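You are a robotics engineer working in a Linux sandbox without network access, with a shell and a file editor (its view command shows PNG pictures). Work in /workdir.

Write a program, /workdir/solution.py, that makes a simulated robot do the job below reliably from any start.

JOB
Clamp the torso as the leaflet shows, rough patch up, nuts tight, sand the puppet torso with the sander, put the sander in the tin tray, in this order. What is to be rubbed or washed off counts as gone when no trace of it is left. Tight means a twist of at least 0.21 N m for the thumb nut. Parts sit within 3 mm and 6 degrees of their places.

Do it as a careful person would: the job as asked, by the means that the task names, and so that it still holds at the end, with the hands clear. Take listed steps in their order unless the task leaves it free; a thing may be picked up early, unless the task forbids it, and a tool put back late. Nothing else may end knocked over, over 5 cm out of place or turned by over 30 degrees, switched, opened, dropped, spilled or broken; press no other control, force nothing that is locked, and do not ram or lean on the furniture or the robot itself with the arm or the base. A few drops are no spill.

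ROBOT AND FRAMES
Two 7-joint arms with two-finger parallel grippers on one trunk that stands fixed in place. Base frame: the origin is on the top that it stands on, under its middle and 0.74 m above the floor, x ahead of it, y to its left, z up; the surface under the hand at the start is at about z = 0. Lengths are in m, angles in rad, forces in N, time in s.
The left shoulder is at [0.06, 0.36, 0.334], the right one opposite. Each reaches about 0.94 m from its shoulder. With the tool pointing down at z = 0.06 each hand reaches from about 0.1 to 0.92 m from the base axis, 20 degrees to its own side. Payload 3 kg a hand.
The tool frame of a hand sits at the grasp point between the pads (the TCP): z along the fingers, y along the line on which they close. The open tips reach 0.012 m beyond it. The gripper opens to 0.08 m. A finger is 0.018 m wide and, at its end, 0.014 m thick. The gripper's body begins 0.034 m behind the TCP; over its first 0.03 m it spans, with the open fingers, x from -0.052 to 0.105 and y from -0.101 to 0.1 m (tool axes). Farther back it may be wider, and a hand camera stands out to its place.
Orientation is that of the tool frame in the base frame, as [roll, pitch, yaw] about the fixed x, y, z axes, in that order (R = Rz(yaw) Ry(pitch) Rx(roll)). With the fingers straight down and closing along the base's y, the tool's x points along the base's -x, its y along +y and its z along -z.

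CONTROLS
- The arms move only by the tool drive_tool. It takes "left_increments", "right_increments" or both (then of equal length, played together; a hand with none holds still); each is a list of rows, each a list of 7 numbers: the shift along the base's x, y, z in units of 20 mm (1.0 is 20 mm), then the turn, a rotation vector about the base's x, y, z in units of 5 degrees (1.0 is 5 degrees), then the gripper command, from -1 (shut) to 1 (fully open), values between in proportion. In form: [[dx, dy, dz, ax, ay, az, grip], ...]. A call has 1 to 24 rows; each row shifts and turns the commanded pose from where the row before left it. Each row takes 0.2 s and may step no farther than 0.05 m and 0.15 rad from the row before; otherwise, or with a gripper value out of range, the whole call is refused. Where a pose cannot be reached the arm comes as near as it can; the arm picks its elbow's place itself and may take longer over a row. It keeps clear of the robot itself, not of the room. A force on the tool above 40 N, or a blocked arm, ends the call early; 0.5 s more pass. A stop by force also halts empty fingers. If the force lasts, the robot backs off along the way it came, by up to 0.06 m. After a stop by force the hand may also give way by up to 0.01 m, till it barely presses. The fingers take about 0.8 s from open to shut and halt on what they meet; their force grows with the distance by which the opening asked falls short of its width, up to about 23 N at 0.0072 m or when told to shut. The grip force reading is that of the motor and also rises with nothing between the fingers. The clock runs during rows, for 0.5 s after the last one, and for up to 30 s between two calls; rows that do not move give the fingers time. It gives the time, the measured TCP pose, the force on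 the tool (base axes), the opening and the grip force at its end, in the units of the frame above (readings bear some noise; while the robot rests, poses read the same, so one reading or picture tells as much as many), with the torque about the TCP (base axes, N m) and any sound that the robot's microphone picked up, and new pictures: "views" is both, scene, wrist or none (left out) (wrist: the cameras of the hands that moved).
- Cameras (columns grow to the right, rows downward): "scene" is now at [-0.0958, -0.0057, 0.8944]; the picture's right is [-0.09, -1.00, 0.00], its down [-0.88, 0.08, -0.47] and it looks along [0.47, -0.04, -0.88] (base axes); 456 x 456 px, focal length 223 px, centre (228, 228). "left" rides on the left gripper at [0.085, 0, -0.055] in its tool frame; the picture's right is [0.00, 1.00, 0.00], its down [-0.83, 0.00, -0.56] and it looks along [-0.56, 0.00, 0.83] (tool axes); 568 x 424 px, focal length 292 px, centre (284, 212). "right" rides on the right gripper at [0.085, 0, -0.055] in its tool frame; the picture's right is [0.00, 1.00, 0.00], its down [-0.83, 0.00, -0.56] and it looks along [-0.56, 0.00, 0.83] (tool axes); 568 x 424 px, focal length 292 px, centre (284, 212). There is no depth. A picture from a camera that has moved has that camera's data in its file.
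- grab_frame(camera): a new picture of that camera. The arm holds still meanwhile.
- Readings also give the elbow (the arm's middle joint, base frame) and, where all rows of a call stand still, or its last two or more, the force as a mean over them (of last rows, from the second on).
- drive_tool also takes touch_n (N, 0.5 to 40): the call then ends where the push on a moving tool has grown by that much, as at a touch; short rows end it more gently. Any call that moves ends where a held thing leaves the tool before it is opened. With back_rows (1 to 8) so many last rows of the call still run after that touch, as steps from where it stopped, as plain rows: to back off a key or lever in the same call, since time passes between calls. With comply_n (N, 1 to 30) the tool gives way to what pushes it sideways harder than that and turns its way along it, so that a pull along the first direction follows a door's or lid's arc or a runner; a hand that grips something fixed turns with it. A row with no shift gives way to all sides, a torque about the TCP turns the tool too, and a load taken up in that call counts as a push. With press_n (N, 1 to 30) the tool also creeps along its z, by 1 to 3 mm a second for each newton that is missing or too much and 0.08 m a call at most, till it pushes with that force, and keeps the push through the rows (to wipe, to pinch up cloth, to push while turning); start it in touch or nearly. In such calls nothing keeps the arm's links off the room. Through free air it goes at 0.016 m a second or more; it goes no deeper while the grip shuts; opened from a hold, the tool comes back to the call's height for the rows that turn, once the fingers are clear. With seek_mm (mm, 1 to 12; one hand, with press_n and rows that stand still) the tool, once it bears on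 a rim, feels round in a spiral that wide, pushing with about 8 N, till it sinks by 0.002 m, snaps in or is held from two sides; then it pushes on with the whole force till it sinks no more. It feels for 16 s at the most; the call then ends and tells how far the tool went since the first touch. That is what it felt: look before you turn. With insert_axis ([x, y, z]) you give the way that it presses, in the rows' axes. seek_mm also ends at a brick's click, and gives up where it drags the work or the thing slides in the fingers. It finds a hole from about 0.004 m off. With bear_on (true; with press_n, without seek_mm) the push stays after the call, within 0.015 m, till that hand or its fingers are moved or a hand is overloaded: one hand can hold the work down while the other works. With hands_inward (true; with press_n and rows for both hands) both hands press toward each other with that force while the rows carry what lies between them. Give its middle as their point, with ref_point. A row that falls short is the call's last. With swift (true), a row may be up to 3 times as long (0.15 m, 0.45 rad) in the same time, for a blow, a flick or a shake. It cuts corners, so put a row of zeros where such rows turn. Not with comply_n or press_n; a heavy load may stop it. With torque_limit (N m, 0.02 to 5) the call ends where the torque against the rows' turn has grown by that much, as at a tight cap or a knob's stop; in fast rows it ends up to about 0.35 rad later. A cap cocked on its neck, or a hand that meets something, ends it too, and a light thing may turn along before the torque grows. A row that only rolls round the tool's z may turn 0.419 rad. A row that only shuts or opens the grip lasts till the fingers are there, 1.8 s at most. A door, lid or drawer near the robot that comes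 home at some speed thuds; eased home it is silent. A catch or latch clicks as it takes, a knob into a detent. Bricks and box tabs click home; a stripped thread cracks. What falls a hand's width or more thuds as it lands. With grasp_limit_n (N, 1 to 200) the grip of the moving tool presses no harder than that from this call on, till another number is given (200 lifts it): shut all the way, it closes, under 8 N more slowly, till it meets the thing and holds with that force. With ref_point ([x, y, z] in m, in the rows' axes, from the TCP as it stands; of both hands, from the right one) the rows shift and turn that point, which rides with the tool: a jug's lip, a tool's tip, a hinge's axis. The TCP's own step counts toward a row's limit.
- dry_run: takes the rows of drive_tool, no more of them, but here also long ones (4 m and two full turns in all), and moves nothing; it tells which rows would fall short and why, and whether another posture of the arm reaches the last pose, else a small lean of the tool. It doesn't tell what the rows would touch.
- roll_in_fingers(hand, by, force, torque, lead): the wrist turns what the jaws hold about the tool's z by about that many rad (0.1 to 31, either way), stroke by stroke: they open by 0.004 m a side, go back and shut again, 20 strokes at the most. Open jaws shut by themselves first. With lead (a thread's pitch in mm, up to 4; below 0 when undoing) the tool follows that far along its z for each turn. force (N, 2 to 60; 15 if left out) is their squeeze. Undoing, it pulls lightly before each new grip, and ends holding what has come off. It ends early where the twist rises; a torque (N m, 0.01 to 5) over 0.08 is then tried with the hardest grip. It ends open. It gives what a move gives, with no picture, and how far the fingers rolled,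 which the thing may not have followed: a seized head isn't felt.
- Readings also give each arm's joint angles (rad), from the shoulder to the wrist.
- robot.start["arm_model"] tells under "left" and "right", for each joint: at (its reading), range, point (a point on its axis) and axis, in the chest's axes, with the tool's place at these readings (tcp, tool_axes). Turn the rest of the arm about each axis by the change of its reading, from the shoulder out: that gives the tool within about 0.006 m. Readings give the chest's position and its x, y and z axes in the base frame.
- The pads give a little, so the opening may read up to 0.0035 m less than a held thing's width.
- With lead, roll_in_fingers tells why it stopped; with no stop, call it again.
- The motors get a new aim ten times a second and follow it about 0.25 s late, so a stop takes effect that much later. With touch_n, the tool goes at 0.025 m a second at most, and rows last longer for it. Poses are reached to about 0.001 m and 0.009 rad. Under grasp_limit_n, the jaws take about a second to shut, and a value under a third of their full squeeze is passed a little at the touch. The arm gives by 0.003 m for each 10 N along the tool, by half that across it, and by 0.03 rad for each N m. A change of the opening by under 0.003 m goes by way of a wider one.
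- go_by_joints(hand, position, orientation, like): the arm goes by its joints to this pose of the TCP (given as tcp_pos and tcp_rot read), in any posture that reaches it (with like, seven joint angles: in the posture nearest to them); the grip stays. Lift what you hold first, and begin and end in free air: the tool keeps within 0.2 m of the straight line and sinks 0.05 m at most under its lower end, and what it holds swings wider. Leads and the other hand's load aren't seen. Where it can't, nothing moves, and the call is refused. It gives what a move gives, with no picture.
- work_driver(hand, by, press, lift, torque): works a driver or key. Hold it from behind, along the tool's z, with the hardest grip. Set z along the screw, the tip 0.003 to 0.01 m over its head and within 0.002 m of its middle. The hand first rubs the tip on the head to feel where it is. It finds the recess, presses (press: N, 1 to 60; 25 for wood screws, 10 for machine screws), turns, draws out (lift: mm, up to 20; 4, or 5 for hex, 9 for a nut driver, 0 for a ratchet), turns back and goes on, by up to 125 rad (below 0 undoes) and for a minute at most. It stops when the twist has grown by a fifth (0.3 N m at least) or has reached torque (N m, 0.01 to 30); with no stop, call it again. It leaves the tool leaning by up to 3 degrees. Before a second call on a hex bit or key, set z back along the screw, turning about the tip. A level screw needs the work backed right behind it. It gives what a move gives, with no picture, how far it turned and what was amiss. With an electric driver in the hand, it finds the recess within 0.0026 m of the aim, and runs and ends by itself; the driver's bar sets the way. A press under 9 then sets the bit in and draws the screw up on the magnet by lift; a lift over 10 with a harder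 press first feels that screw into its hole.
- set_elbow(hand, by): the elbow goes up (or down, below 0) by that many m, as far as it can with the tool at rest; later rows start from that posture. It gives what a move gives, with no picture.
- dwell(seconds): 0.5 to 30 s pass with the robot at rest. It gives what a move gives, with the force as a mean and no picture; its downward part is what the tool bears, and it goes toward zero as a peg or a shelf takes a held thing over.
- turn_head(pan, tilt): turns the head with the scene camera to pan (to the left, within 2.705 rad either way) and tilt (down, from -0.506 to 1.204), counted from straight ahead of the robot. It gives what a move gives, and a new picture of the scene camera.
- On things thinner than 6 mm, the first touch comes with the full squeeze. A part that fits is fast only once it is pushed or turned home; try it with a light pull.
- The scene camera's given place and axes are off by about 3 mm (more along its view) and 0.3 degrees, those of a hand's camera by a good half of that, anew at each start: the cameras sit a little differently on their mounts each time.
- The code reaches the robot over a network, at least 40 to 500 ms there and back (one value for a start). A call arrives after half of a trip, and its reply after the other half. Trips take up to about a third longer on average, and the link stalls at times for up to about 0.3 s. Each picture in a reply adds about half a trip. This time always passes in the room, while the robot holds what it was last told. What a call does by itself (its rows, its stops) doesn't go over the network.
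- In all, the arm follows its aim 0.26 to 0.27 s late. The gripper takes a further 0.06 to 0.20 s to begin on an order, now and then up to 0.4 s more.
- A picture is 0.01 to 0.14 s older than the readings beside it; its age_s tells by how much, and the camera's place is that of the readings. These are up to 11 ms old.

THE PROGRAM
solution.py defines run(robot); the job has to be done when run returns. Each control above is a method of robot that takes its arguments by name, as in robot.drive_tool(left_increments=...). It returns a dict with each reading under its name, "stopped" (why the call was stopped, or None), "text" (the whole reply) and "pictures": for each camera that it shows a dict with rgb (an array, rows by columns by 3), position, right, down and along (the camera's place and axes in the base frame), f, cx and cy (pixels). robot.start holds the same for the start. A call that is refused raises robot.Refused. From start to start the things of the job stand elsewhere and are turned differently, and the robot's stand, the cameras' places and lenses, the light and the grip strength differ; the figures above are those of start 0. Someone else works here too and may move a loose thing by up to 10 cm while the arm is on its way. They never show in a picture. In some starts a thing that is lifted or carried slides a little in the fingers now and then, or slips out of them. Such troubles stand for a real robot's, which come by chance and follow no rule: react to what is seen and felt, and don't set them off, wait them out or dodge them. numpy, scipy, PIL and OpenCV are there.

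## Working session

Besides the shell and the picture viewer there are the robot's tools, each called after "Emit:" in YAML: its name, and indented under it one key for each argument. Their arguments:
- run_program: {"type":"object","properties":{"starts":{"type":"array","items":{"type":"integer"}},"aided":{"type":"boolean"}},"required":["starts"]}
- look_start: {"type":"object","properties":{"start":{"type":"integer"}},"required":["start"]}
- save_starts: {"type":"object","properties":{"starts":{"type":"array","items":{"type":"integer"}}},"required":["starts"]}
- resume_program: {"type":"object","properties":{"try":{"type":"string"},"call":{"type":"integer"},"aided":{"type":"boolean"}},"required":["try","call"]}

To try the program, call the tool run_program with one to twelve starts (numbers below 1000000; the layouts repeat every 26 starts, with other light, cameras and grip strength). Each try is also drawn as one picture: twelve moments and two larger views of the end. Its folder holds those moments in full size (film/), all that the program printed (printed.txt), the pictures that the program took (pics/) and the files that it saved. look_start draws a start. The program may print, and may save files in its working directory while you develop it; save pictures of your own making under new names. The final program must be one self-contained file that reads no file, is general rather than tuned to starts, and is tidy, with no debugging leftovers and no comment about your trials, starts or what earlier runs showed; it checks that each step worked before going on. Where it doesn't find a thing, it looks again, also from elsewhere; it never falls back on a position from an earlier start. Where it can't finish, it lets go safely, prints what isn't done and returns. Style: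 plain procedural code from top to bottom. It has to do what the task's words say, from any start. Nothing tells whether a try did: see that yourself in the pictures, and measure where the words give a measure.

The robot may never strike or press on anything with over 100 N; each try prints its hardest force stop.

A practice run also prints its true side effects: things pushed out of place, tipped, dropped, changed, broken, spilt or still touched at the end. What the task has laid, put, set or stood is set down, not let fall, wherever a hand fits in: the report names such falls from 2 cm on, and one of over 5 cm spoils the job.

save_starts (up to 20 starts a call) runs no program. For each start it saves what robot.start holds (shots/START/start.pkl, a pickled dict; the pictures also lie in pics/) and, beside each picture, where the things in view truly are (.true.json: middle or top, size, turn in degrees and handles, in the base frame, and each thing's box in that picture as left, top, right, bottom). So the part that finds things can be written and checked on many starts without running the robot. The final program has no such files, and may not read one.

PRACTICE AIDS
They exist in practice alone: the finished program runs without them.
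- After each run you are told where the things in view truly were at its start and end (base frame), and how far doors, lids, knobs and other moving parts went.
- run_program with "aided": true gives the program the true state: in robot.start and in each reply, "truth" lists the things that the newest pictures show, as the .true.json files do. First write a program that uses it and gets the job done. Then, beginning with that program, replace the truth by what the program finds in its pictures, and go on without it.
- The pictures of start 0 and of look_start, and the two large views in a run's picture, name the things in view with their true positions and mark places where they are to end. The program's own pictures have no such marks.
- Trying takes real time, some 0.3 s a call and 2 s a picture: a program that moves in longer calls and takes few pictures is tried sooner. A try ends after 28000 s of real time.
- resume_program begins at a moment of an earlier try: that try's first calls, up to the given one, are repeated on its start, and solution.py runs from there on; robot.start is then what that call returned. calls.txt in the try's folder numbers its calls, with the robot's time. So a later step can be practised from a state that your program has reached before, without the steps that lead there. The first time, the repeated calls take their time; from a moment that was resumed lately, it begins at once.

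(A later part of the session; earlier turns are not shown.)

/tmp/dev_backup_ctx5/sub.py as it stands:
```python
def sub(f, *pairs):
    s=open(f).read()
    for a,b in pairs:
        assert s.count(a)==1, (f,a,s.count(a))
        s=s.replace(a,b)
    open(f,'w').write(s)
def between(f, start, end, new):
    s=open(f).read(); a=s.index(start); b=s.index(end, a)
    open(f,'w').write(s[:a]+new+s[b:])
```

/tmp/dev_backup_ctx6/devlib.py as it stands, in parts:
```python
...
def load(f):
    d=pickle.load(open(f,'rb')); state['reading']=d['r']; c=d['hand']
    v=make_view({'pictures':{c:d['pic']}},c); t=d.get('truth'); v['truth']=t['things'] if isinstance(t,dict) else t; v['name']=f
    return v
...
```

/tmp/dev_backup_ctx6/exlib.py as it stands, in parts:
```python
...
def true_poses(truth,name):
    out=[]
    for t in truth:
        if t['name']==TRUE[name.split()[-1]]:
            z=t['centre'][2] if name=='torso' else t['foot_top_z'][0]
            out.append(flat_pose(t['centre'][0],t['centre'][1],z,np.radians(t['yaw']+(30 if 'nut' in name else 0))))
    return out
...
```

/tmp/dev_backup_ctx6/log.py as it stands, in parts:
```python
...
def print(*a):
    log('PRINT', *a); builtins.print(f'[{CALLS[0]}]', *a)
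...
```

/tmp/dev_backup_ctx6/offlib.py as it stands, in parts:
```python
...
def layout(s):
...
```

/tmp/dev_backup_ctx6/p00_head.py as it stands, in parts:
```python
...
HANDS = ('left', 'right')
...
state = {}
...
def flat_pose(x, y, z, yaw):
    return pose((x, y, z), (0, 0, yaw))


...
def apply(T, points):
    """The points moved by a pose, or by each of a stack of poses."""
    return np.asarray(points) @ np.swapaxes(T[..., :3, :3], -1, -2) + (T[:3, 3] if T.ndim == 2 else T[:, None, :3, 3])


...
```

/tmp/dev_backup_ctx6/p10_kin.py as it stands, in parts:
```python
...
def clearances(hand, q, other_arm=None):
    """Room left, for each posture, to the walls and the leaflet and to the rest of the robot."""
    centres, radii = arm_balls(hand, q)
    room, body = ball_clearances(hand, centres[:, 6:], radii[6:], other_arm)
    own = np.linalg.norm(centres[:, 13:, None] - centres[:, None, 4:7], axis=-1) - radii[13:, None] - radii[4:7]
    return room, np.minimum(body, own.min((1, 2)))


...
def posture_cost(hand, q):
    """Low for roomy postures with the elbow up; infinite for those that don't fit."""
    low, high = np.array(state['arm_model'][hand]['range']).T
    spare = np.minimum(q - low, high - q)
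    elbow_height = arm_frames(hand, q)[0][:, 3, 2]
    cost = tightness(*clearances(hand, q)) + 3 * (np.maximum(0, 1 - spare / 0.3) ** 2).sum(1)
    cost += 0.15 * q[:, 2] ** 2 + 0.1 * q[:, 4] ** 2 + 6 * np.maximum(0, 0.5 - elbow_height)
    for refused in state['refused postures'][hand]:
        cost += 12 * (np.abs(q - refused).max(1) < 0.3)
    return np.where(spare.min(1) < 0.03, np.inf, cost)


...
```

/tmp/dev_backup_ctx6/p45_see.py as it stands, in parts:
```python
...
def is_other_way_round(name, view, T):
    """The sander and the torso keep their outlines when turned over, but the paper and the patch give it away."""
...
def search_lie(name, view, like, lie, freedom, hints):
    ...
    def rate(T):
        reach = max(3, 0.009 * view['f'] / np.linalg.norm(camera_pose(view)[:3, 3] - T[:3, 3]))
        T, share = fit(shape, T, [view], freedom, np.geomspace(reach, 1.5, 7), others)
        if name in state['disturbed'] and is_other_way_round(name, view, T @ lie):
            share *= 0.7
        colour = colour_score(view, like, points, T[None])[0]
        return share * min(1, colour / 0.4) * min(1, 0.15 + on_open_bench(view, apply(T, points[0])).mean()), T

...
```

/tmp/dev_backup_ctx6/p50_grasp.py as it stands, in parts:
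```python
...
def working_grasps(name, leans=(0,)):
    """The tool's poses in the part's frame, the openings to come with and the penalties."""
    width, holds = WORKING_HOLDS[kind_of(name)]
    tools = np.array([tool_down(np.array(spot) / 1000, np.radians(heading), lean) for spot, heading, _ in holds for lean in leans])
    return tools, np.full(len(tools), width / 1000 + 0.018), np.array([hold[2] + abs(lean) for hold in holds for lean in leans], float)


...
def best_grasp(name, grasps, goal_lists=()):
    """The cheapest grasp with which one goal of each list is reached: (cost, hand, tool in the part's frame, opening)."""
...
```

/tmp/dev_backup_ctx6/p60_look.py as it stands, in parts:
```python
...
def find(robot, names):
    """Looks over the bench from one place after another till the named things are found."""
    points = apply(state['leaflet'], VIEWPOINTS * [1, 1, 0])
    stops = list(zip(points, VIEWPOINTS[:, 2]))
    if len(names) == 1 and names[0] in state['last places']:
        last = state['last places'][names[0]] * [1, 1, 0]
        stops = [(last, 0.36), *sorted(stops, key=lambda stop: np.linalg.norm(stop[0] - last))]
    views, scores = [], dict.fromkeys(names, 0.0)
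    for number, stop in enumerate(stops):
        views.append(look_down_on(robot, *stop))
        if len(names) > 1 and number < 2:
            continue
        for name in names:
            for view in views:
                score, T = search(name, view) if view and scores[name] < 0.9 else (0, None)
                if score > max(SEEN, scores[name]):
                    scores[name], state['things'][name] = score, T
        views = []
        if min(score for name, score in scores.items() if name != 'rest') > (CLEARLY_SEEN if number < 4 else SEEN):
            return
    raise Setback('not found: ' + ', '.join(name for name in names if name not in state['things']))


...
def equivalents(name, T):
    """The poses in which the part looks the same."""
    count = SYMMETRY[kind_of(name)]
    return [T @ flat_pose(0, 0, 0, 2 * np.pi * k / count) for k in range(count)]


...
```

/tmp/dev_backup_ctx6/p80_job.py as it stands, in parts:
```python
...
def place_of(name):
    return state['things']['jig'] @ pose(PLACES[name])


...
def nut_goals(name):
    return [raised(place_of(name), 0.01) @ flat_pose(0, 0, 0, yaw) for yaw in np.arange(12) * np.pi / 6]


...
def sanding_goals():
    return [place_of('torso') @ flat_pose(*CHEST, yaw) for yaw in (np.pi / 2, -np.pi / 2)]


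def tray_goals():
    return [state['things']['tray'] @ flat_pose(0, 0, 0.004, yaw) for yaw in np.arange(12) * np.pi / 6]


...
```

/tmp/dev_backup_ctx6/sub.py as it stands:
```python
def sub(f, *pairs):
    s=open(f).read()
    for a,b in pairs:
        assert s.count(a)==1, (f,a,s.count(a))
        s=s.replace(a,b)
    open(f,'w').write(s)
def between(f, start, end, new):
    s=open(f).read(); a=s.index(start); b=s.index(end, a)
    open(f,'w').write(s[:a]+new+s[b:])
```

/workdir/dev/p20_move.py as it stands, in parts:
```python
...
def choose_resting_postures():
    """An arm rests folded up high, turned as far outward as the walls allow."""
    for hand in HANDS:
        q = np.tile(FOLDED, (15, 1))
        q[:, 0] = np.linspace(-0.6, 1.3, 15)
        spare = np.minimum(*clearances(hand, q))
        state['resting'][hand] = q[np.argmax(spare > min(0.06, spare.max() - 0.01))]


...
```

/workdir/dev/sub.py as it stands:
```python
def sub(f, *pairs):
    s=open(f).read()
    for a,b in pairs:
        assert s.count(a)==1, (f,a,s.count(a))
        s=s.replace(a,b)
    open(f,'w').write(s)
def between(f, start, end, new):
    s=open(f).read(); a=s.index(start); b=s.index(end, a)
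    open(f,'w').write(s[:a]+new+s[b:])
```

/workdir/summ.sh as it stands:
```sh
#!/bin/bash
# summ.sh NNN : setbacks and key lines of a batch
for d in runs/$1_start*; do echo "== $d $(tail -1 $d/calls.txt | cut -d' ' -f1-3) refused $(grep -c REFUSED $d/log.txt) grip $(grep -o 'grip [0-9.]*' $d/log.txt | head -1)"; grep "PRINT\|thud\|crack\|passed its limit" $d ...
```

```bash
cd /workdir && grep -l best_grasp dev/t*.py | xargs ls -lt | head -4; cat > dev/t48.py <<'E'
import sys
for s in [int(a) for a in sys.argv[1:]]:
    st=layout(s); tr=TT[s]; th=state['things']
    for n in ('cradle','bar','torso','sander','tray'): th[n]=true_poses(tr,n)[0]
    th['first nut'],th['second nut']=true_poses(tr,'nut')
    r=[t for t in tr if t['name']=='torso rest'][0]; th['rest']=flat_pose(*r['centre'][:2],0,np.radians(r['yaw']))
    th['jig']=state['leaflet']@JIG
    state['reading']=dict(st)
    for h in HANDS: state['reading'][h+'_joint angles']=state['resting'][h]
    out=[]
    for n in ('cradle','torso','bar','first nut','second nut','sander'):
        goals=[nut_goals(n)] if 'nut' in n else [sanding_goals(),tray_goals()] if n=='sander' else [equivalents(n,place_of(n))]
        c=best_grasp(n,working_grasps(n),goals)
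        out.append(f'{n[:3]} {c[0]:4.1f}{c[1][0]}')
        if n!='sander': th[n]=place_of(n)
    print(f'{s:2d}',*out,'rest',*[f"{state['resting'][h][0]:.2f}" for h in HANDS],flush=True)
E
python3 - <<'E'
import pickle,glob,numpy as np
for d in ['050_start17','050_start13','042_start0','050_start16']:
    fs=sorted(glob.glob('/workdir/runs/'+d+'/state*.pk'),key=lambda x:int(x.split('state')[-1][:-3]))
    st=pickle.load(open(fs[3],'rb')); T=np.linalg.inv(st['leaflet'])@st['things']['jig']; print(T[:3,3].round(3),np.degrees(np.arctan2(T[1,0],T[0,0])))
E
```

```text
-rw-r--r-- 1 agent agent 1011 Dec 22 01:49 dev/t39.py
-rw-r--r-- 1 agent agent  909 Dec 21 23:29 dev/t36.py
-rw-r--r-- 1 agent agent 1931 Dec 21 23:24 dev/t35.py
[-0.044 -0.185  0.   ] -2.129813804357311
[-0.025 -0.191  0.   ] 0.06528214739042573
[-0.044 -0.191  0.   ] -1.4877020960184075
[-0.026 -0.194  0.   ] 0.12308010766088934
```

```bash
cd /workdir && sed -i "s/^import sys/import sys\nJIG=pose((-0.035,-0.19,0))/" dev/t48.py && (./mk.sh dev/t48.py $(seq 0 12) > /tmp/a.txt & ./mk.sh dev/t48.py $(seq 13 25) > /tmp/b.txt; wait; cat /tmp/a.txt /tmp/b.txt > /tmp/old.txt)
cat > /tmp/e2.py <<'E'
exec(open('dev/sub.py').read())
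sub('dev/p10_kin.py',
("centres[:, 6:], radii[6:], other_arm)","centres[:, 7:], radii[7:], other_arm)"),
("cost += 0.15 * q[:, 2] ** 2 + 0.1 * q[:, 4] ** 2 + 6","cost += q ** 2 @ [0, 1.5, 0.15, 0, 0.1, 0, 0] + 6"))
sub('dev/p20_move.py',
("spare > min(0.06, spare.max() - 0.01)","spare > min(0.03, spare.max() - 0.01)"))
sub('dev/p60_look.py',
("for view in views:\n                score, T","for view in 2 * views:\n                score, T"))
E
python3 /tmp/e2.py; (./mk.sh dev/t48.py $(seq 0 12) > /tmp/a.txt & ./mk.sh dev/t48.py $(seq 13 25) > /tmp/b.txt; wait; cat /tmp/a.txt /tmp/b.txt > /tmp/new.txt); paste -d'|' /tmp/old.txt /tmp/new.txt
```

```text
 0 cra  0.8r tor  1.0l bar  2.1l fir  0.7r sec  infl san  5.2l rest -0.60 -0.33| 0 cra  0.4r tor  0.5l bar  1.7l fir  0.3r sec  infl san  5.2l rest -0.60 -0.33
 1 cra  4.4l tor  7.3r bar  2.3l fir  5.1l sec  infl san  8.5r rest 0.49 -0.60| 1 cra  4.4l tor  7.1r bar  1.3l fir  5.0l sec  infl san  8.2r rest 0.49 -0.60
 2 cra  1.6l tor  3.4r bar  3.5l fir  infl sec  0.9r san  infl rest 0.49 -0.60| 2 cra  1.6l tor  2.6r bar  2.0l fir  8.0l sec  0.4r san  infl rest 0.49 -0.60
 3 cra  1.5r tor  4.8r bar  infl fir  4.2l sec  2.3l san  7.1l rest -0.60 -0.33| 3 cra  1.0r tor  3.1r bar  infl fir  3.7l sec  2.2l san  6.1l rest -0.60 -0.33
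 4 cra  3.8l tor  4.4r bar  8.3r fir  3.2l sec  infl san  infl rest 0.49 -0.60| 4 cra  3.8l tor  4.8r bar  8.2r fir  1.8l sec  infl san  infl rest 0.49 -0.60
 5 cra  2.7l tor  1.5r bar  3.1l fir  1.7r sec  1.4r san  infl rest 0.35 -0.60| 5 cra  2.7l tor  1.0r bar  2.7l fir  1.3r sec  0.9r san  infl rest 0.35 -0.60
 6 cra  1.0r tor  7.8l bar  3.2l fir  0.7l sec  1.1l san  1.8r rest -0.60 -0.19| 6 cra  0.6r tor  7.4l bar  3.2l fir  0.3l sec  0.6l san  1.1r rest -0.60 -0.19
 7 cra  4.2l tor  infl bar  infl fir  5.1l sec  7.9r san  2.3r rest 0.49 -0.60| 7 cra  4.1l tor  infl bar  infl fir  5.3l sec  7.8r san  1.6r rest 0.49 -0.60
 8 cra  0.6r tor  2.6l bar  7.6r fir  infl sec  infl san  infl rest -0.60 -0.60| 8 cra  0.2r tor  1.7l bar  7.5r fir  infl sec  infl san  infl rest -0.60 -0.60
 9 cra  0.7l tor  0.8l bar  1.5l fir  0.9l sec  infl san  4.9r rest -0.60 -0.33| 9 cra  0.3l tor  0.4l bar  1.0l fir  0.8l sec  infl san  4.3r rest -0.60 -0.33
10 cra  1.0r tor  0.7l bar  infl fir  1.0l sec  0.8r san  4.8r rest -0.60 -0.19|10 cra  0.5r tor  0.3l bar  infl fir  0.5l sec  0.4r san  4.2l rest -0.60 -0.19
11 cra  1.3r tor  1.2l bar  1.3l fir  5.5l sec  0.9l san  infl rest -0.60 -0.19|11 cra  0.9r tor  0.8l bar  0.7l fir  5.3l sec  0.5l san  infl rest -0.60 -0.19
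12 cra  infl tor  infl bar  1.4r fir  7.9r sec  infl san  infl rest 0.49 -0.60|12 cra  infl tor  infl bar  1.0r fir  7.5r sec  infl san  infl rest 0.49 -0.60
13 cra  0.7r tor  1.6l bar  4.5l fir  0.8l sec  infl san  6.2r rest -0.60 -0.60|13 cra  0.3r tor  1.2l bar  2.9l fir  0.4l sec  infl san  5.6r rest -0.60 -0.60
14 cra  2.0r tor  0.8l bar  1.2l fir  infl sec  infl san  4.3l rest -0.60 -0.19|14 cra  1.9r tor  0.3l bar  1.0l fir  infl sec  infl san  3.5l rest -0.60 -0.19
15 cra  0.9r tor  1.0l bar  9.9r fir  0.7l sec  0.9l san  7.1r rest -0.60 -0.19|15 cra  0.6r tor  0.5l bar  9.8r fir  0.2l sec  0.4l san  6.5l rest -0.60 -0.19
16 cra  0.8l tor  1.0l bar  0.8l fir  3.0l sec  infl san  infl rest -0.60 -0.60|16 cra  0.4l tor  0.6l bar  0.4l fir  1.7l sec  infl san  infl rest -0.60 -0.60
17 cra  2.3r tor  2.9r bar  1.7r fir  3.1r sec  2.1l san  2.3r rest 0.49 -0.60|17 cra  2.2r tor  2.6r bar  1.3r fir  2.7r sec  2.1l san  1.6r rest 0.49 -0.60
18 cra  0.8l tor  1.3l bar  0.9l fir  5.0r sec  3.1l san  infl rest -0.60 -0.60|18 cra  0.4r tor  0.8l bar  0.5l fir  2.8l sec  2.2l san  infl rest -0.60 -0.60
19 cra  0.9r tor  3.8r bar  infl fir  1.1l sec  3.3l san  4.2l rest -0.60 -0.19|19 cra  0.8r tor  2.3r bar  infl fir  0.8l sec  1.8l san  3.7l rest -0.60 -0.19
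20 cra  2.1r tor  2.7r bar  1.1r fir  6.8r sec  5.6r san  infl rest 0.49 -0.60|20 cra  1.7r tor  3.3r bar  0.7r fir  6.8r sec  3.0l san  infl rest 0.49 -0.60
21 cra  0.7r tor  1.5l bar  infl fir  1.7r sec  1.3l san  4.8l rest -0.60 -0.33|21 cra  0.3r tor  1.0l bar  infl fir  1.3r sec  0.9l san  4.6l rest -0.60 -0.33
22 cra  0.9r tor  1.1l bar  1.1r fir  5.6r sec  1.5l san  3.3r rest -0.60 -0.19|22 cra  0.5r tor  0.6l bar  0.7r fir  5.5r sec  0.8l san  3.1r rest -0.60 -0.19
23 cra  2.1r tor  infl bar  3.9l fir  2.5l sec  6.7r san  8.5r rest 0.49 -0.60|23 cra  1.8r tor  infl bar  3.0l fir  1.4l sec  7.6r san  8.1r rest 0.49 -0.60
24 cra  4.2l tor  infl bar  0.6r fir  2.3l sec  0.6r san  infl rest 0.49 -0.60|24 cra  4.0l tor  infl bar  0.2r fir  1.3l sec  0.2r san  infl rest 0.49 -0.60
25 cra  infl tor  infl bar  1.6r fir  2.1l sec  infl san  2.3r rest 0.49 -0.60|25 cra  infl tor  infl bar  1.2r fir  1.2l sec  infl san  1.7r rest 0.49 -0.60
```

```bash
cd /workdir && cat > /tmp/e3.py <<'E'
exec(open('dev/sub.py').read())
sub('dev/p45_see.py',
("""        if name in state['disturbed'] and is_other_way_round(name, view, T @ lie):
""","""        sunk = apply(T, shape['vertices'])[:, 2].min() < -0.005
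        if name in state['disturbed'] and (sunk or is_other_way_round(name, view, T @ lie)):
"""))
E
python3 /tmp/e3.py; ./build.sh
```

```text
1813 solution.py
```

Emit:
run_program:
  starts: [14,18,16,3,1,4,25,5]
  aided: true

```text
start 14: the program ran to its end; ended at 1059 s after 560 calls; force stops 2, the hardest at 40 N; side effects: none; picture: runs/055_start14/film.png
truly, at the start (base frame, m): waist cradle middle [0.137, 0.099, 0.017], turned -143.0 degrees; puppet torso middle [0.502, 0.31, 0.026], turned 70.0 degrees; clamp bar middle [0.108, -0.142, 0.013], turned -168.0 degrees; thumb nut middle [0.004, -0.192, 0.009], turned 140.0 degrees; sander middle [0.248, -0.205, 0.016], turned 176.0 degrees; jig tray top [0.321, -0.371, 0.004], turned -87.0 degrees; leaflet middle [0.554, -0.059, 0.133], turned -99.0 degrees; torso rest middle [0.434, 0.257, 0.014], turned -99.0 degrees; tin tray middle [0.321, -0.371, 0.009], turned -87.0 degrees
truly, at the end (base frame, m): waist cradle middle [0.286, 0.06, 0.035], turned -99.0 degrees; puppet torso middle [0.278, 0.012, 0.052], turned -99.0 degrees; clamp bar middle [0.287, 0.06, 0.065], turned 81.0 degrees; thumb nut middle [0.245, 0.067, 0.086], turned 130.0 degrees; thumb nut middle [0.328, 0.054, 0.086], turned 43.0 degrees; sander middle [0.323, -0.371, 0.02], turned 153.0 degrees; jig tray top [0.321, -0.371, 0.004], turned -87.0 degrees
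[42] Setback in "put the cradle on the studs": the cradle slipped out of the fingers
[559] The torso is clamped and sanded, and the sander is in the tray.

start 18: the program ran to its end; ended at 892 s after 476 calls; force stops 0; side effects: none; picture: runs/055_start18/film.png
truly, at the start (base frame, m): waist cradle middle [0.321, 0.089, 0.017], turned -67.0 degrees; puppet torso middle [0.612, 0.21, 0.024], turned -53.0 degrees; clamp bar middle [0.166, -0.128, 0.013], turned -147.0 degrees; thumb nut middle [0.347, -0.351, 0.009], turned -165.0 degrees; thumb nut middle [0.306, -0.298, 0.009], turned -101.0 degrees; sander middle [0.217, -0.249, 0.016], turned -149.0 degrees; jig tray top [0.418, -0.465, 0.004], turned -104.0 degrees; leaflet middle [0.625, -0.201, 0.133], turned -99.0 degrees; torso rest middle [0.542, 0.144, 0.014], turned -96.0 degrees; tin tray middle [0.418, -0.465, 0.009], turned -104.0 degrees
truly, at the end (base frame, m): waist cradle middle [0.357, -0.081, 0.035], turned -99.0 degrees; puppet torso middle [0.349, -0.13, 0.052], turned -99.0 degrees; clamp bar middle [0.358, -0.081, 0.065], turned -99.0 degrees; thumb nut middle [0.398, -0.088, 0.086], turned 159.0 degrees; thumb nut middle [0.315, -0.074, 0.086], turned -112.0 degrees; sander middle [0.419, -0.467, 0.02], turned -74.0 degrees; jig tray top [0.418, -0.465, 0.004], turned -104.0 degrees
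[476] The torso is clamped and sanded, and the sander is in the tray.

start 16: the program ran to its end; ended at 1162 s after 654 calls; force stops 0; side effects: none; picture: runs/055_start16/film.png
truly, at the start (base frame, m): waist cradle middle [0.319, 0.099, 0.017], turned 62.0 degrees; puppet torso middle [0.475, 0.139, 0.031], turned -100.0 degrees; clamp bar middle [0.203, -0.103, 0.013], turned 31.0 degrees; thumb nut middle [0.336, -0.288, 0.009], turned 65.0 degrees; thumb nut middle [0.224, -0.315, 0.009], turned 84.0 degrees; sander middle [0.43, -0.357, 0.016], turned 6.0 degrees; jig tray top [0.266, -0.48, 0.004], turned -16.0 degrees; torso rest middle [0.475, 0.14, 0.014], turned -100.0 degrees; leaflet middle [0.625, -0.201, 0.133], turned -99.0 degrees; tin tray middle [0.266, -0.48, 0.009], turned -16.0 degrees
truly, at the end (base frame, m): waist cradle middle [0.357, -0.081, 0.035], turned 81.0 degrees; puppet torso middle [0.349, -0.132, 0.052], turned -100.0 degrees; clamp bar middle [0.357, -0.082, 0.065], turned 81.0 degrees; thumb nut middle [0.398, -0.088, 0.086], turned 52.0 degrees; thumb nut middle [0.315, -0.074, 0.086], turned 18.0 degrees; sander middle [0.267, -0.481, 0.02], turned 163.0 degrees; jig tray top [0.266, -0.48, 0.004], turned -16.0 degrees
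[42] Setback in "put the cradle on the studs": the cradle slipped out of the fingers
[142] Setback in "put the cradle on the studs": the cradle does not go down to its place
[654] The torso is clamped and sanded, and the sander is in the tray.

start 3: the program ran to its end; ended at 1118 s after 619 calls; force stops 0; side effects: none; picture: runs/055_start3/film.png
truly, at the start (base frame, m): waist cradle middle [0.183, 0.121, 0.017], turned 30.0 degrees; puppet torso middle [0.342, 0.308, 0.023], turned -79.0 degrees; clamp bar middle [0.108, -0.203, 0.013], turned -123.0 degrees; sander middle [0.342, -0.258, 0.016], turned -27.0 degrees; jig tray top [0.31, -0.416, 0.004], turned -60.0 degrees; leaflet middle [0.554, -0.13, 0.133], turned -99.0 degrees; torso rest middle [0.435, 0.186, 0.014], turned -99.0 degrees
truly, at the end (base frame, m): waist cradle middle [0.286, -0.01, 0.035], turned -99.0 degrees; puppet torso middle [0.278, -0.058, 0.052], turned -99.0 degrees; clamp bar middle [0.286, -0.01, 0.065], turned -99.0 degrees; thumb nut middle [0.328, -0.017, 0.086], turned 19.0 degrees; thumb nut middle [0.245, -0.004, 0.086], turned -13.0 degrees; sander middle [0.312, -0.415, 0.02], turned -90.0 degrees; jig tray top [0.31, -0.416, 0.004], turned -60.0 degrees
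[130] Setback in "put the bar over the torso": the bar slipped out of the fingers
[489] Setback in "sand the rough patch": the place to set it down is not free
[619] The torso is clamped and sanded, and the sander is in the tray.

start 1: the program ran to its end; ended at 1031 s after 543 calls; force stops 0; side effects: none; picture: runs/055_start1/film.png
truly, at the start (base frame, m): waist cradle middle [0.078, -0.103, 0.017], turned 142.0 degrees; puppet torso middle [0.116, 0.12, 0.03], turned 175.0 degrees; clamp bar middle [0.354, -0.278, 0.013], turned 0.0 degrees; thumb nut middle [0.193, -0.181, 0.009], turned 114.0 degrees; thumb nut middle [0.119, -0.211, 0.009], turned 118.0 degrees; sander middle [0.255, -0.432, 0.016], turned -114.0 degrees; jig tray top [0.548, -0.288, 0.004], turned -68.0 degrees; leaflet middle [0.534, 0.05, 0.133], turned -54.0 degrees; tin tray middle [0.548, -0.288, 0.009], turned -68.0 degrees
truly, at the end (base frame, m): waist cradle middle [0.26, -0.055, 0.035], turned -54.0 degrees; puppet torso middle [0.289, -0.095, 0.052], turned -54.0 degrees; clamp bar middle [0.26, -0.055, 0.065], turned 126.0 degrees; thumb nut middle [0.294, -0.03, 0.086], turned 61.0 degrees; thumb nut middle [0.225, -0.079, 0.086], turned -176.0 degrees; sander middle [0.55, -0.288, 0.02], turned 171.0 degrees; jig tray top [0.548, -0.288, 0.004], turned -68.0 degrees
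[543] The torso is clamped and sanded, and the sander is in the tray.

start 4: the program ran to its end; ended at 1197 s after 599 calls; force stops 0; side effects: none; picture: runs/055_start4/film.png
truly, at the start (base frame, m): waist cradle middle [0.137, -0.094, 0.017], turned -141.0 degrees; puppet torso middle [0.216, 0.236, 0.031], turned -71.0 degrees; clamp bar middle [0.211, -0.272, 0.013], turned -120.0 degrees; thumb nut middle [0.373, -0.284, 0.009], turned 135.0 degrees; thumb nut middle [0.254, -0.391, 0.009], turned -85.0 degrees; sander middle [0.511, -0.198, 0.016], turned 59.0 degrees; jig tray top [0.504, -0.415, 0.004], turned -130.0 degrees; leaflet middle [0.534, 0.05, 0.133], turned -54.0 degrees; tin tray middle [0.504, -0.415, 0.009], turned -130.0 degrees
truly, at the end (base frame, m): waist cradle middle [0.259, -0.055, 0.035], turned -55.0 degrees; puppet torso middle [0.289, -0.096, 0.052], turned -54.0 degrees; clamp bar middle [0.26, -0.054, 0.065], turned -54.0 degrees; thumb nut middle [0.294, -0.03, 0.086], turned 122.0 degrees; thumb nut middle [0.225, -0.079, 0.086], turned -57.0 degrees; sander middle [0.506, -0.412, 0.02], turned -10.0 degrees; jig tray top [0.504, -0.415, 0.004], turned -130.0 degrees
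[519] Setback in "sand the rough patch": the sander slipped out of the fingers
[599] The torso is clamped and sanded, and the sander is in the tray.

start 25: the program ran to its end; ended at 947 s after 515 calls; force stops 0; side effects: none; picture: runs/055_start25/film.png
truly, at the start (base frame, m): waist cradle middle [0.084, -0.126, 0.017], turned -138.0 degrees; puppet torso middle [0.074, 0.166, 0.023], turned -65.0 degrees; clamp bar middle [0.337, -0.483, 0.013], turned 53.0 degrees; thumb nut middle [0.328, -0.248, 0.009], turned 113.0 degrees; sander middle [0.407, -0.242, 0.016], turned 31.0 degrees; jig tray top [0.549, -0.39, 0.004], turned -70.0 degrees; leaflet middle [0.534, 0.05, 0.133], turned -54.0 degrees; tin tray middle [0.549, -0.39, 0.009], turned -70.0 degrees; torso rest middle [0.226, 0.189, 0.014], turned -54.0 degrees
truly, at the end (base frame, m): waist cradle middle [0.259, -0.055, 0.035], turned -54.0 degrees; puppet torso middle [0.289, -0.096, 0.052], turned -54.0 degrees; clamp bar middle [0.259, -0.055, 0.065], turned 126.0 degrees; thumb nut middle [0.294, -0.03, 0.086], turned 92.0 degrees; thumb nut middle [0.225, -0.079, 0.086], turned 122.0 degrees; sander middle [0.549, -0.392, 0.02], turned -10.0 degrees; jig tray top [0.549, -0.39, 0.004], turned -70.0 degrees
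[515] The torso is clamped and sanded, and the sander is in the tray.

start 5: the program ran to its end; ended at 1064 s after 568 calls; force stops 1, the hardest at 40 N; side effects: none; picture: runs/055_start5/film.png
truly, at the start (base frame, m): waist cradle middle [0.122, -0.087, 0.017], turned -64.0 degrees; puppet torso middle [0.244, 0.175, 0.031], turned -84.0 degrees; clamp bar middle [0.263, -0.304, 0.013], turned 91.0 degrees; thumb nut middle [0.412, -0.301, 0.009], turned -46.0 degrees; thumb nut middle [0.405, -0.384, 0.009], turned 166.0 degrees; sander middle [0.21, -0.214, 0.016], turned 126.0 degrees; jig tray top [0.616, -0.335, 0.004], turned -79.0 degrees; leaflet middle [0.584, 0.05, 0.133], turned -54.0 degrees; tin tray middle [0.616, -0.335, 0.009], turned -79.0 degrees; torso rest middle [0.244, 0.176, 0.014], turned -84.0 degrees
truly, at the end (base frame, m): waist cradle middle [0.309, -0.054, 0.035], turned -54.0 degrees; puppet torso middle [0.338, -0.095, 0.052], turned -54.0 degrees; clamp bar middle [0.309, -0.055, 0.065], turned 126.0 degrees; thumb nut middle [0.344, -0.03, 0.086], turned -25.0 degrees; thumb nut middle [0.275, -0.079, 0.086], turned -144.0 degrees; sander middle [0.614, -0.338, 0.02], turned 161.0 degrees; jig tray top [0.616, -0.335, 0.004], turned -79.0 degrees
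[295] Setback in "screw the first nut on": the right hand met something while it turned
[496] Setback in "sand the rough patch": the sander slipped out of the fingers
[568] The torso is clamped and sanded, and the sander is in the tray.
```

```bash
cd /workdir; ./summ.sh 055 220; cat /tmp/nut.py; python3 /tmp/nut.py 055 | cut -c1-220
```

```text
== runs/055_start1 543 1031.3 s refused 0 grip grip 29.6
== runs/055_start14 559 1058.7 s refused 1 grip grip 41.1
[42] PRINT Setback in "put the cradle on the studs": the cradle slipped out of the fingers
[279]   drive l  [244.6  67.7  95.9] F [-1.5  0.4  1.8] gap 30.7 stopped in row 1 (left hand): the force on the tool passed its limit at 40 N (the readings are from after the stop) 
[295]   drive l  [244.6  66.5  95.3] F [-2.   1.6  4.1] gap 30.8 stopped in row 1 (left hand): the force on the tool passed its limit at 40 N (the readings are from after the stop) 
== runs/055_start16 654 1162.1 s refused 0 grip grip 29.1
[42] PRINT Setback in "put the cradle on the studs": the cradle slipped out of the fingers
[142] PRINT Setback in "put the cradle on the studs": the cradle does not go down to its place
== runs/055_start18 476 892.1 s refused 0 grip grip 21.7
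== runs/055_start25 515 946.9 s refused 0 grip grip 37.4
== runs/055_start3 619 1117.6 s refused 0 grip grip 32.6
[130] PRINT Setback in "put the bar over the torso": the bar slipped out of the fingers
[489] PRINT Setback in "sand the rough patch": the place to set it down is not free
== runs/055_start4 599 1197.0 s refused 0 grip grip 32.9
[519] PRINT Setback in "sand the rough patch": the sander slipped out of the fingers
== runs/055_start5 568 1063.4 s refused 0 grip grip 29.1
[295]   drive r {'torque_limit': 0.7} [275.7 -79.8  93.1] F [-2.  -0.9  0.7] gap 30.8 tq 0.03 grip 29.2 [-139.0] stopped in row 3 (right hand): the force on the tool passed its limit at 40 N (the readings are from after 
[295] PRINT Setback in "screw the first nut on": the right hand met something while it turned
[496] PRINT Setback in "sand the rough patch": the sander slipped out of the fingers
import re,sys,glob
for d in sorted(glob.glob(f'runs/{sys.argv[1]}_start*')):
    L=open(d+'/log.txt').read().split('\n'); out=[]; n=0; g=[]
    for l in L:
        if '=====' in l and 'nut' in l: out.append('\n   '+l.split('===== ')[1][:14]+':'); n=0
        m=re.search(r"'torque_limit': (0\.\d+)\}.*tq (\S+) grip (\S+) (\[.*?\])(.*)",l)
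        if m and m[1]!='0.15':
            n+=1; g.append(float(m[3])); st='T' if 'torque grew' in m[5] else 'F' if 'force' in m[5] else ''
            if st or m[1]=='0.7': out.append(f" #{n}{st} {m[2]} {m[4].replace('.0','').replace(' ','')}")
    if g: print(d,'grip',min(g),sorted(g)[len(g)//2],max(g),''.join(out))
runs/055_start1 grip 28.3 28.9 29.6 
   screw the firs: #14T -0.09 [-163] #15T -0.18 [-164] #16 0.38 [-171] #17 0.25 [-172]
   screw the seco: #14T -0.16 [77,-172] #15T -0.04 [83,-172] #16 0.15 [66,-172] #17 0.22 [61,-172]
   retighten the : #1 0.54 [61,-175] #2 0.42 [61,-176]
runs/055_start14 grip 39.9 40.9 41.8 
   screw the firs: #14T 0.05 [156] #15T -0.19 [157] #16T -0.32 [133] #17 0.51 [131]
   screw the seco: #14T -0.09 [130,64] #15T -0.08 [130,68] #16T -0.17 [130,42] #17T -0.25 [130,43]
   retighten the : #1T -0.26 [130,43] #2T -0.21 [130,43]
runs/055_start16 grip 28.3 29.0 29.5 
   screw the firs: #14T -0.27 [36] #15T -0.07 [30] #16 0.33 [22] #17 0.37 [20]
   screw the seco: #14T 0.07 [75,20] #15T -0.01 [70,20] #16 0.23 [54,20] #17 0.18 [52,20]
   retighten the : #1 0.34 [52,18] #2 0.21 [52,18]
runs/055_start18 grip 21.4 22.0 23.0 
   screw the firs: #14T -0.13 [-94] #15T 0.08 [-83] #16 0.15 [-105] #17 0.08 [-108]
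   screw the seco: #14T 0.01 [-180,-108] #15T -0.17 [160,-108] #16 0.09 [159,-108] #17 0.31 [159,-108]
   retighten the : #1 0.23 [159,-111] #2 0.25 [159,-112]
runs/055_start25 grip 35.5 36.9 37.6 
   screw the firs: #14T -0.14 [136] #15T 0.09 [131] #16 0.29 [125] #17 0.35 [124]
   screw the seco: #14T 0.01 [118,124] #15T 0.02 [112,124] #16 0.39 [93,124] #17 0.42 [92,124]
   retighten the : #1 0.33 [92,123] #2 0.43 [92,122]
runs/055_start3 grip 30.8 32.1 32.8 
   screw the firs: #14T 0.09 [11] #15T -0.1 [9] #16 0.23 [-8] #17 0.09 [-11]
   screw the seco: #14T 0.02 [33,-11] #15T 0.02 [39,-11] #16 0.27 [21,-11] #17 0.19 [19,-11]
   retighten the : #1 0.29 [19,-12] #2 0.24 [19,-13]
runs/055_start4 grip 32.3 33.1 33.7 
   screw the firs: #14T 0.06 [-31] #15T -0.04 [-37] #16 0.29 [-53] #17 0.27 [-54]
   screw the seco: #14T -0.01 [145,-54] #15T 0.1 [141,-54] #16 0.24 [127,-54] #17 0.11 [122,-54]
   retighten the : #1 0.45 [122,-56] #2 0.46 [122,-57]
runs/055_start5 grip 28.4 29.0 29.6 
   screw the firs: #14T 0.04 [-124] #15T -0.13 [-127] #16 0.15 [-139] #17F 0.03 [-139] #18T 0.16 [-139] #19T 0.03 [-139] #20 0.2 [-140] #21 0.17 [-141]
   screw the seco: #14T 0.03 [-4,-141] #15T 0.05 [-15,-141] #16 0.11 [-24,-141] #17 0.16 [-25,-141]
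   retighten the : #1 0.22 [-25,-143] #2 0.19 [-25,-144]
```

```bash
cd /workdir && cat runs/055_start14/printed.txt; ls runs/055_start14 | grep -v "pkl\|pk$"; awk -F'[][]' '$2>=280 && $2<=300' runs/055_start5/log.txt | cut -c1-200; echo; awk -F'[][]' '$2>=470 && $2<=500' runs/055_start3/log.txt | grep -v best_gr | cut -c1-200
```

```text
[42] Setback in "put the cradle on the studs": the cradle slipped out of the fingers
[559] The torso is clamped and sanded, and the sander is in the tray.
calls.txt
film
film.png
log.txt
pics
printed.txt
solution.py
[280]   drive r  [275.1 -79.2  94.4] F [-0.4 -0.4  0.1] gap 48.2  
[281]   drive r  [276.3 -79.1  94.1] F [0.6 0.3 1.1] gap 48.2  
[282]   drive r  [275.9 -79.7  93.7] F [-1.2  0.3  0.7] gap 30.8  
[283]   drive r {'torque_limit': 0.25} [276.  -79.1  93.8] F [ 2.4 -0.1 -0.2] gap 30.8 tq 0.04 grip 28.7 [-124.0] stopped in row 8 (right hand): the torque grew by the amount asked 
[284]   drive r  [275.2 -79.   93.4] F [-0.5 -0.7 -0.5] gap 47.7  
[285]   drive r  [275.6 -79.1  93.4] F [ 0.8 -0.1  1. ] gap 47.7  
[286]   drive r  [275.4 -79.3  93.4] F [-0.5  0.1  1.3] gap 30.9  
[287]   drive r {'torque_limit': 0.25} [275.4 -79.2  93.4] F [-0.4 -0.3  0.3] gap 30.8 tq -0.13 grip 29.0 [-127.0] stopped in row 2 (right hand): the torque grew by the amount asked 
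[288]   drive r  [275.4 -79.2  93.3] F [-0.8  0.2  0.3] gap 47.6  
[289]   drive r  [275.5 -79.2  93.2] F [ 0.5 -0.4  0.4] gap 47.6  
[290]   drive r  [275.4 -79.3  93.2] F [-0.7 -0.7  0.7] gap 31.0  
[291]   drive r {'torque_limit': 0.7} [274.9 -79.1  93.4] F [ 0.4 -0.7  1.1] gap 30.8 tq 0.15 grip 28.8 [-139.0]  
[292]   drive r  [274.9 -79.   93.4] F [-0.1 -0.6 -0.2] gap 47.8  
[293]   drive r  [275.5 -78.7  92.4] F [ 0.2  0.2 -0.3] gap 47.8  
[294]   drive r  [275.2 -78.9  92.3] F [-0.5 -0.1 -0.1] gap 30.8  
[295]   drive r {'torque_limit': 0.7} [275.7 -79.8  93.1] F [-2.  -0.9  0.7] gap 30.8 tq 0.03 grip 29.2 [-139.0] stopped in row 3 (right hand): the force on the tool passed its limit at 40 N (the read
[295] PRINT Setback in "screw the first nut on": the right hand met something while it turned
[296]   drive r  [275.7 -79.8  93.1] F [ 0.9 -0.3 -0.2] gap 44.7  
[297]   drive r  [275.7 -79.8 145.1] F [0.6 0.9 0. ] gap 44.7  
[299]   drive r  [276.1 -79.6 144.8] F [-0.7 -0.4  0.8] gap 47.9  

[470]   drive r  [ 319.1 -283.8  147.5] F [ 0.3 -0.8 -0.3] gap 68.0  
[472] v061 right
[472] search sander 0.85 [ 341.6 -258.7    0. ] r[  0.    0.  151.9] err [-0.4 -0.7 -0.3] yaw 152/-27.0 tilt 0/0
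[473]   go_by r  [ 329.5 -275.    67.2] F [0.1 0.  0.2] gap 68.0  
[475] v062 right
[476]   drive r {'touch_n': 6} [ 335.7 -268.2   23. ] F [-0.7  0.4 -0.3] gap 68.0  
[477]   go_by r  [ 335.6 -268.2   23. ] F [ 0.7 -0.2 -0.1] gap 68.0  
[478]   drive r  [ 335.5 -268.3   22.2] F [ 0.3 -0.3  0.1] gap 40.5  
[479]   drive r  [ 316.8 -285.3  141.7] F [ 0.5 -0.4  0. ] gap 40.5  
[481] v063 right
[481] load sander True 2 1.0 moved [ 0.   0.4 -0.9] r[ 0.  -1.3 -0.2] err [-0.9 -0.2 -0.2] yaw -44/-44.0 tilt 1/0
[487] v064 right
[487] load sander True 2 1.0 moved [-0.1 -0.2  0.4] r[ 0.2 -0.   0.2] err [-0.8 -0.4 -0.5] yaw -20/-20.0 tilt 0/1
[488]   go_by r  [255.6 134.5  46.8] F [-0.1 -0.3 -0.4] gap 40.5  
[489]   drive r {'touch_n': 3} [255.  135.8  34.5] F [-0.2 -1.3  0.7] gap 40.2 stopped in row 6 (right hand): TOUCH 
[489] PRINT Setback in "sand the rough patch": the place to set it down is not free
[490]   drive r  [255.9 136.6 144. ] F [-0.3  0.2  0.2] gap 40.2  
[493] v065 right
[493] load sander True 51 0.94 moved [ 3.5 -0.   9.4] r[ 0.2  3.3 -0.1] err [0.2 0.2 2.2] yaw -54/-54.0 tilt 3/0
[494]   go_by r  [238.4 133.3  56.6] F [ 0.4  0.1 -0.2] gap 40.2  
[495]   drive r {'touch_n': 3} [238.7 132.4  35.9] F [-0.3  0.2  1.5] gap 40.2 stopped in row 9 (right hand): TOUCH 
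[496]   drive r  [238.6 132.3  35.9] F [ 0.  -0.2  0.4] gap 54.2  
[497]   drive r  [236.9 134.1 141.2] F [ 0.7 -0.6 -0.6] gap 54.2  
```

```bash
cd /workdir && awk -F'[][]' '$2>=84 && $2<=175' runs/055_start16/log.txt | grep -v "best_gr\|  lie" | cut -c1-190; echo;  awk -F'[][]' '$2>=272 && $2<=298' runs/055_start14/log.txt | cut -c1-150; grep REFUSED runs/055_start14/log.txt
```

```text
[84]   drive l  [359.9  73.8  36.4] F [ 0.2 -0.8  0. ] gap 25.3  
[85]   drive l  [359.3  73.7 156.5] F [ 0.   0.  -0.5] gap 25.3  
[87] v016 left
[87] load cradle True 2 1.0 moved [ 0.9 -0.4 -0.3] r[ 0.4 -0.3  0.3] err [-1.4  0.2 -0. ] yaw 55/55.0 tilt 0/0
[90] v017 left
[90] load cradle True 2 0.98 moved [-0.6 -0.1  0.2] r[ 0.1  0.2 -0.1] err [-1.4 -0.2  0.1] yaw 81/81.0 tilt 0/0
[90] refit_jig 0.87 [ 348.4 -125.4    0. ] r[ -0.   -0.  -99.3]
[93] v018 left
[93] load cradle True 2 0.98 moved [0.4 0.5 0.3] r[-0. -0. -0.] err [-0.9  0.4  0. ] yaw 81/81.0 tilt 0/0
[93] refit_jig 0.8 [ 348.1 -125.2    0. ] r[ -0.   -0.  -99.2]
[94]   drive l {'touch_n': 4} [392.2 -86.6  73.7] F [ 0.1 -0.3  0. ] gap 25.3 stopped in row 22 (left hand): TOUCH 
[95]   drive l {'touch_n': 4} [392.3 -86.5  73.1] F [ 0.6 -0.4 -0.8] gap 25.3 stopped in row 3 (left hand): TOUCH 
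[96]   drive l  [390.7 -85.6 134.7] F [ 0.5  0.  -0.2] gap 25.3  
[98] v019 left
[98] load cradle True 51 1.0 moved [1.  0.2 3.2] r[-0.  -2.6 -0.2] err [-1.6  0.2 -0.3] yaw 81/81.0 tilt 2/3
[98] refit_jig 0.82 [ 348.2 -125.1    0. ] r[ -0.   -0.  -99.3]
[102] v020 left
[102] load cradle True 2 0.99 moved [-0.  -0.6  0.1] r[-0.4  0.1  0.2] err [-1.   0.3  0.3] yaw 80/81.0 tilt 0/0
[102] refit_jig 0.83 [ 348.4 -125.3    0. ] r[ -0.   -0.  -99.3]
[106] v021 left
[106] load cradle True 2 0.99 moved [0.2 0.4 0.1] r[ 0.3 -0.  -0.2] err [-1.7  0.3 -0.4] yaw 80/81.0 tilt 0/0
[106] refit_jig 0.81 [ 348.2 -125.3    0. ] r[ -0.   -0.  -99.3]
[110] v022 left
[110] load cradle True 51 1.0 moved [-0.6 -0.2  1.6] r[ 0.5 -0.8 -0.2] err [-1.4  0.1 -0.2] yaw 81/81.0 tilt 1/1
[110] refit_jig 0.85 [ 348.5 -125.4    0. ] r[ -0.   -0.  -99.4]
[114] v023 left
[114] load cradle True 2 0.98 moved [-0.1  0.3  0. ] r[0.1 0.  0. ] err [-1.5  0.4 -0. ] yaw 80/80.0 tilt 0/0
[114] refit_jig 0.85 [ 348.4 -125.5    0. ] r[ -0.   -0.  -99.3]
[115]   drive l {'touch_n': 4} [394.8 -89.1 133.3] F [-0.7 -0.1  1. ] gap 24.8 stopped in row 3 (left hand): TOUCH 
[116]   drive l {'touch_n': 4} [394.8 -89.1 133.3] F [0.1 0.6 0.2] gap 24.8 stopped in row 2 (left hand): TOUCH 
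[117]   drive l  [394.1 -88.6 139.6] F [ 0.1  0.  -0.6] gap 24.8  
[119] v024 left
[119] load cradle True 2 0.98 moved [ 0.1 -0.2 -0.1] r[-0.3  0.1  0.1] err [-1.1 -0.2  0. ] yaw 80/80.0 tilt 0/0
[119] refit_jig 0.83 [ 348.3 -125.4    0. ] r[ -0.   -0.  -99.3]
[123] v025 left
[123] load cradle True 2 0.99 moved [-0.   0.4  0.1] r[ 0.1 -0.  -0. ] err [-1.2  0.   0.1] yaw 80/80.0 tilt 0/0
[123] refit_jig 0.84 [ 348.3 -125.3    0. ] r[ -0.   -0.  -99.3]
[124]   drive l {'touch_n': 4} [394.6 -88.  133.4] F [0.6 0.3 1. ] gap 24.8 stopped in row 3 (left hand): TOUCH 
[125]   drive l {'touch_n': 4} [394.5 -88.2 133.4] F [ 1.   0.3 -0.3] gap 24.8 stopped in row 2 (left hand): TOUCH 
[126]   drive l  [394.1 -88.  140.5] F [ 0.3 -0.4 -0.4] gap 24.8  
[128] v026 left
[128] load cradle True 2 1.0 moved [-0.1 -0.  -0.1] r[-0.2  0.   0. ] err [-0.9 -0.3 -0.1] yaw 80/80.0 tilt 0/0
[128] refit_jig 0.86 [ 348.3 -125.4    0. ] r[ -0.   -0.  -99.3]
[131] v027 left
[131] load cradle True 2 1.0 moved [-0.1 -0.5  0.3] r[ 0.1 -0.  -0. ] err [-1.1  0.1 -0. ] yaw 80/80.0 tilt 0/0
[131] refit_jig 0.83 [ 348.5 -125.4    0. ] r[ -0.   -0.  -99.3]
[135] v028 left
[135] load cradle True 2 1.0 moved [ 0.5 -0.2 -0.3] r[-0.1 -0.   0. ] err [-1.   0.1  0.5] yaw 80/80.0 tilt 0/0
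[135] refit_jig 0.84 [ 348.2 -125.5    0. ] r[ -0.   -0.  -99.3]
[139] v029 left
[139] load cradle True 2 0.98 moved [-0.2  0.5  0.3] r[-0.  0.  0.] err [-0.8  0.   0.3] yaw 81/81.0 tilt 0/0
[139] refit_jig 0.84 [ 348.4 -125.2    0. ] r[ -0.   -0.  -99.3]
[140]   drive l {'touch_n': 4} [394.3 -88.1 133.5] F [-0.5 -0.3  1. ] gap 24.8 stopped in row 3 (left hand): TOUCH 
[141]   drive l {'touch_n': 4} [394.1 -87.9 133.5] F [0.2 0.9 0.1] gap 24.8 stopped in row 2 (left hand): TOUCH 
[142]   drive l  [393.5 -88.3 139.1] F [ 0.3  0.  -1.1] gap 24.8  
[142] PRINT Setback in "put the cradle on the studs": the cradle does not go down to its place
[143]   drive l  [393.7 -89.1 145.2] F [ 0.2  0.9 -0.8] gap 24.8  
[146] v030 left
[146] load cradle True 2 0.97 moved [ 0.1 -0.5 -0.3] r[-0.1 -0.3  0.1] err [-0.7  0.6  0.4] yaw 50/50.0 tilt 0/0
[147]   go_by l  [324.7  61.9  66.9] F [-0.5 -0.4 -1.1] gap 24.8  
[148]   drive l {'touch_n': 3} [324.1  63.2  41.3] F [ 0.9 -0.6  0. ] gap 24.8 stopped in row 10 (left hand): TOUCH 
[149]   drive l  [324.1  63.2  41.2] F [0.1 0.  0.5] gap 38.8  
[150]   drive l  [323.2  63.4 139.9] F [ 0.  -0.1  0.1] gap 38.8  
[159]   drive r  [322.7  62.9 160.8] F [-0.9  0.5 -0.4] gap 43.8  
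[161] v031 right
[161] search cradle 0.99 [295.9  85.5   0. ] r[  -0.    -0.  -129.8] err [-0.1 -0.5  0. ] yaw -130/50.0 tilt 0/0
[162]   go_by r  [323.3  62.8  80.9] F [-0.3  0.8  0.6] gap 43.8  
[164] v032 right
[164] search cradle 1.0 [295.9  85.7   0. ] r[  -0.    -0.  -129.7] err [-0.1 -0.3  0. ] yaw -130/50.0 tilt 0/0
[165]   drive r {'touch_n': 6} [324.6  62.6  37. ] F [-0.5 -0.5 -0.4] gap 43.8  
[166]   go_by r  [323.5  62.8  35.6] F [-0.2  0.4  0.8] gap 43.8  
[167]   drive r  [323.5  62.8  35.8] F [-0.4  0.9  0.4] gap 25.6  
[168]   drive r  [324.1  62.  156.4] F [ 0.   0.7 -1. ] gap 25.6  
[170] v033 right
[170] load cradle True 2 1.0 moved [ 0.1 -0.7 -0.4] r[ 0.2 -0.2  0.3] err [ 0.1 -0.4 -0.1] yaw 50/50.0 tilt 0/0
[173] v034 right
[173] load cradle True 2 1.0 moved [ 0.4 -0.1  0.1] r[-0.   0.1  0. ] err [-0.2 -1.  -0.3] yaw 81/81.0 tilt 0/0
[173] refit_jig 0.86 [ 349.3 -126.5    0. ] r[ -0.   -0.  -99.4]

[272]   drive l {'torque_limit': 0.25} [244.7  67.2  95.3] F [3.5 0.1 0.2] gap 30.8 tq 0.0 grip 40.7 [146.0]  
[273]   drive l  [244.3  67.4  95.1] F [1.6 0.4 0.3] gap 47.7  
[274]   drive l  [243.6  67.4  95.1] F [ 0.2  0.5 -0.1] gap 47.7  
[275]   drive l  [244.5  67.4  95.1] F [5.5 1.3 1.2] gap 30.7  
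[276]   drive l {'torque_limit': 0.25} [244.6  66.9  94.6] F [ 4.6 -3.  -0.4] gap 30.7 tq -0.04 grip 40.9 [-9.0]  
[277]   drive l  [244.6  66.9  94.6] F [-1.1  0.5  0.3] gap 47.6  
[278]   drive l  [243.3  67.9  95.4] F [ 0.1 -0.3  0. ] gap 47.6  
[279]   drive l  [244.6  67.7  95.9] F [-1.5  0.4  1.8] gap 30.7 stopped in row 1 (left hand): the force on the tool passed its limit at 40 N (the rea
[280]   drive l {'torque_limit': 0.25} [244.9  66.7  95.1] F [-0.2 -3.9 -0.1] gap 30.7 tq 0.03 grip 40.8 [-165.0]  
[281]   drive l  [245.1  68.   95.9] F [ 0.7 -0.2 -0.2] gap 47.5  
[282]   drive l  [244.9  67.9  96.1] F [-0.1 -0.2 -0.4] gap 47.5  
[283]   drive l  [244.8  67.8  95.9] F [ 1.1  0.8 -0.3] gap 30.9  
[284]   drive l {'torque_limit': 0.25} [245.   66.9  95.5] F [ 0.7 -2.4  1.9] gap 30.9 tq -0.04 grip 41.3 [41.0]  
[285]   drive l  [245.5  67.9  95.9] F [-0.7  0.  -0.7] gap 48.1  
[286]   drive l  [245.8  67.3  95.5] F [-0.2  0.7 -0.4] gap 48.1  
[287]   drive l  [244.8  67.2  95.1] F [-2.9 -0.4  0.6] gap 30.8  
[288]   drive l {'torque_limit': 0.25} [244.7  67.   94.6] F [-0.7 -0.9 -2.6] gap 30.8 tq 0.01 grip 40.7 [-114.0]  
[289]   drive l  [244.7  67.1  95.8] F [ 0.5  0.1 -0.7] gap 47.4  
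[290]   drive l  [244.4  68.1  96. ] F [-0.1  0.4 -0.7] gap 47.4  
[291]   drive l  [244.6  68.1  96.1] F [ 1.5  1.2 -0.1] gap 30.8  
[292]   drive l {'torque_limit': 0.25} [245.6  67.2  95.5] F [-0.9  0.6  3.2] gap 30.8 tq 0.05 grip 40.3 [156.0] stopped in row 7 (left hand): the tor
[293]   drive l  [245.6  67.2  95.5] F [ 0.3  0.4 -0.8] gap 48.0  
[294]   drive l  [245.5  67.2  95.9] F [0.1 0.1 0.3] gap 48.0  
[295]   drive l  [244.6  66.5  95.3] F [-2.   1.6  4.1] gap 30.8 stopped in row 1 (left hand): the force on the tool passed its limit at 40 N (the rea
[296]   drive l {'torque_limit': 0.25} [244.6  66.4  95.2] F [-1.4 -0.2  1.8] gap 30.7 tq -0.19 grip 41.0 [157.0] stopped in row 2 (left hand): the to
[297]   drive l  [244.6  66.4  95.2] F [ 0.1  0.  -0.2] gap 47.8  
[298]   drive l  [244.6  66.5  95.2] F [ 0.1  0.  -0.6] gap 47.8  
[173] REFUSED go_by_joints it found no way there; nothing moved
```

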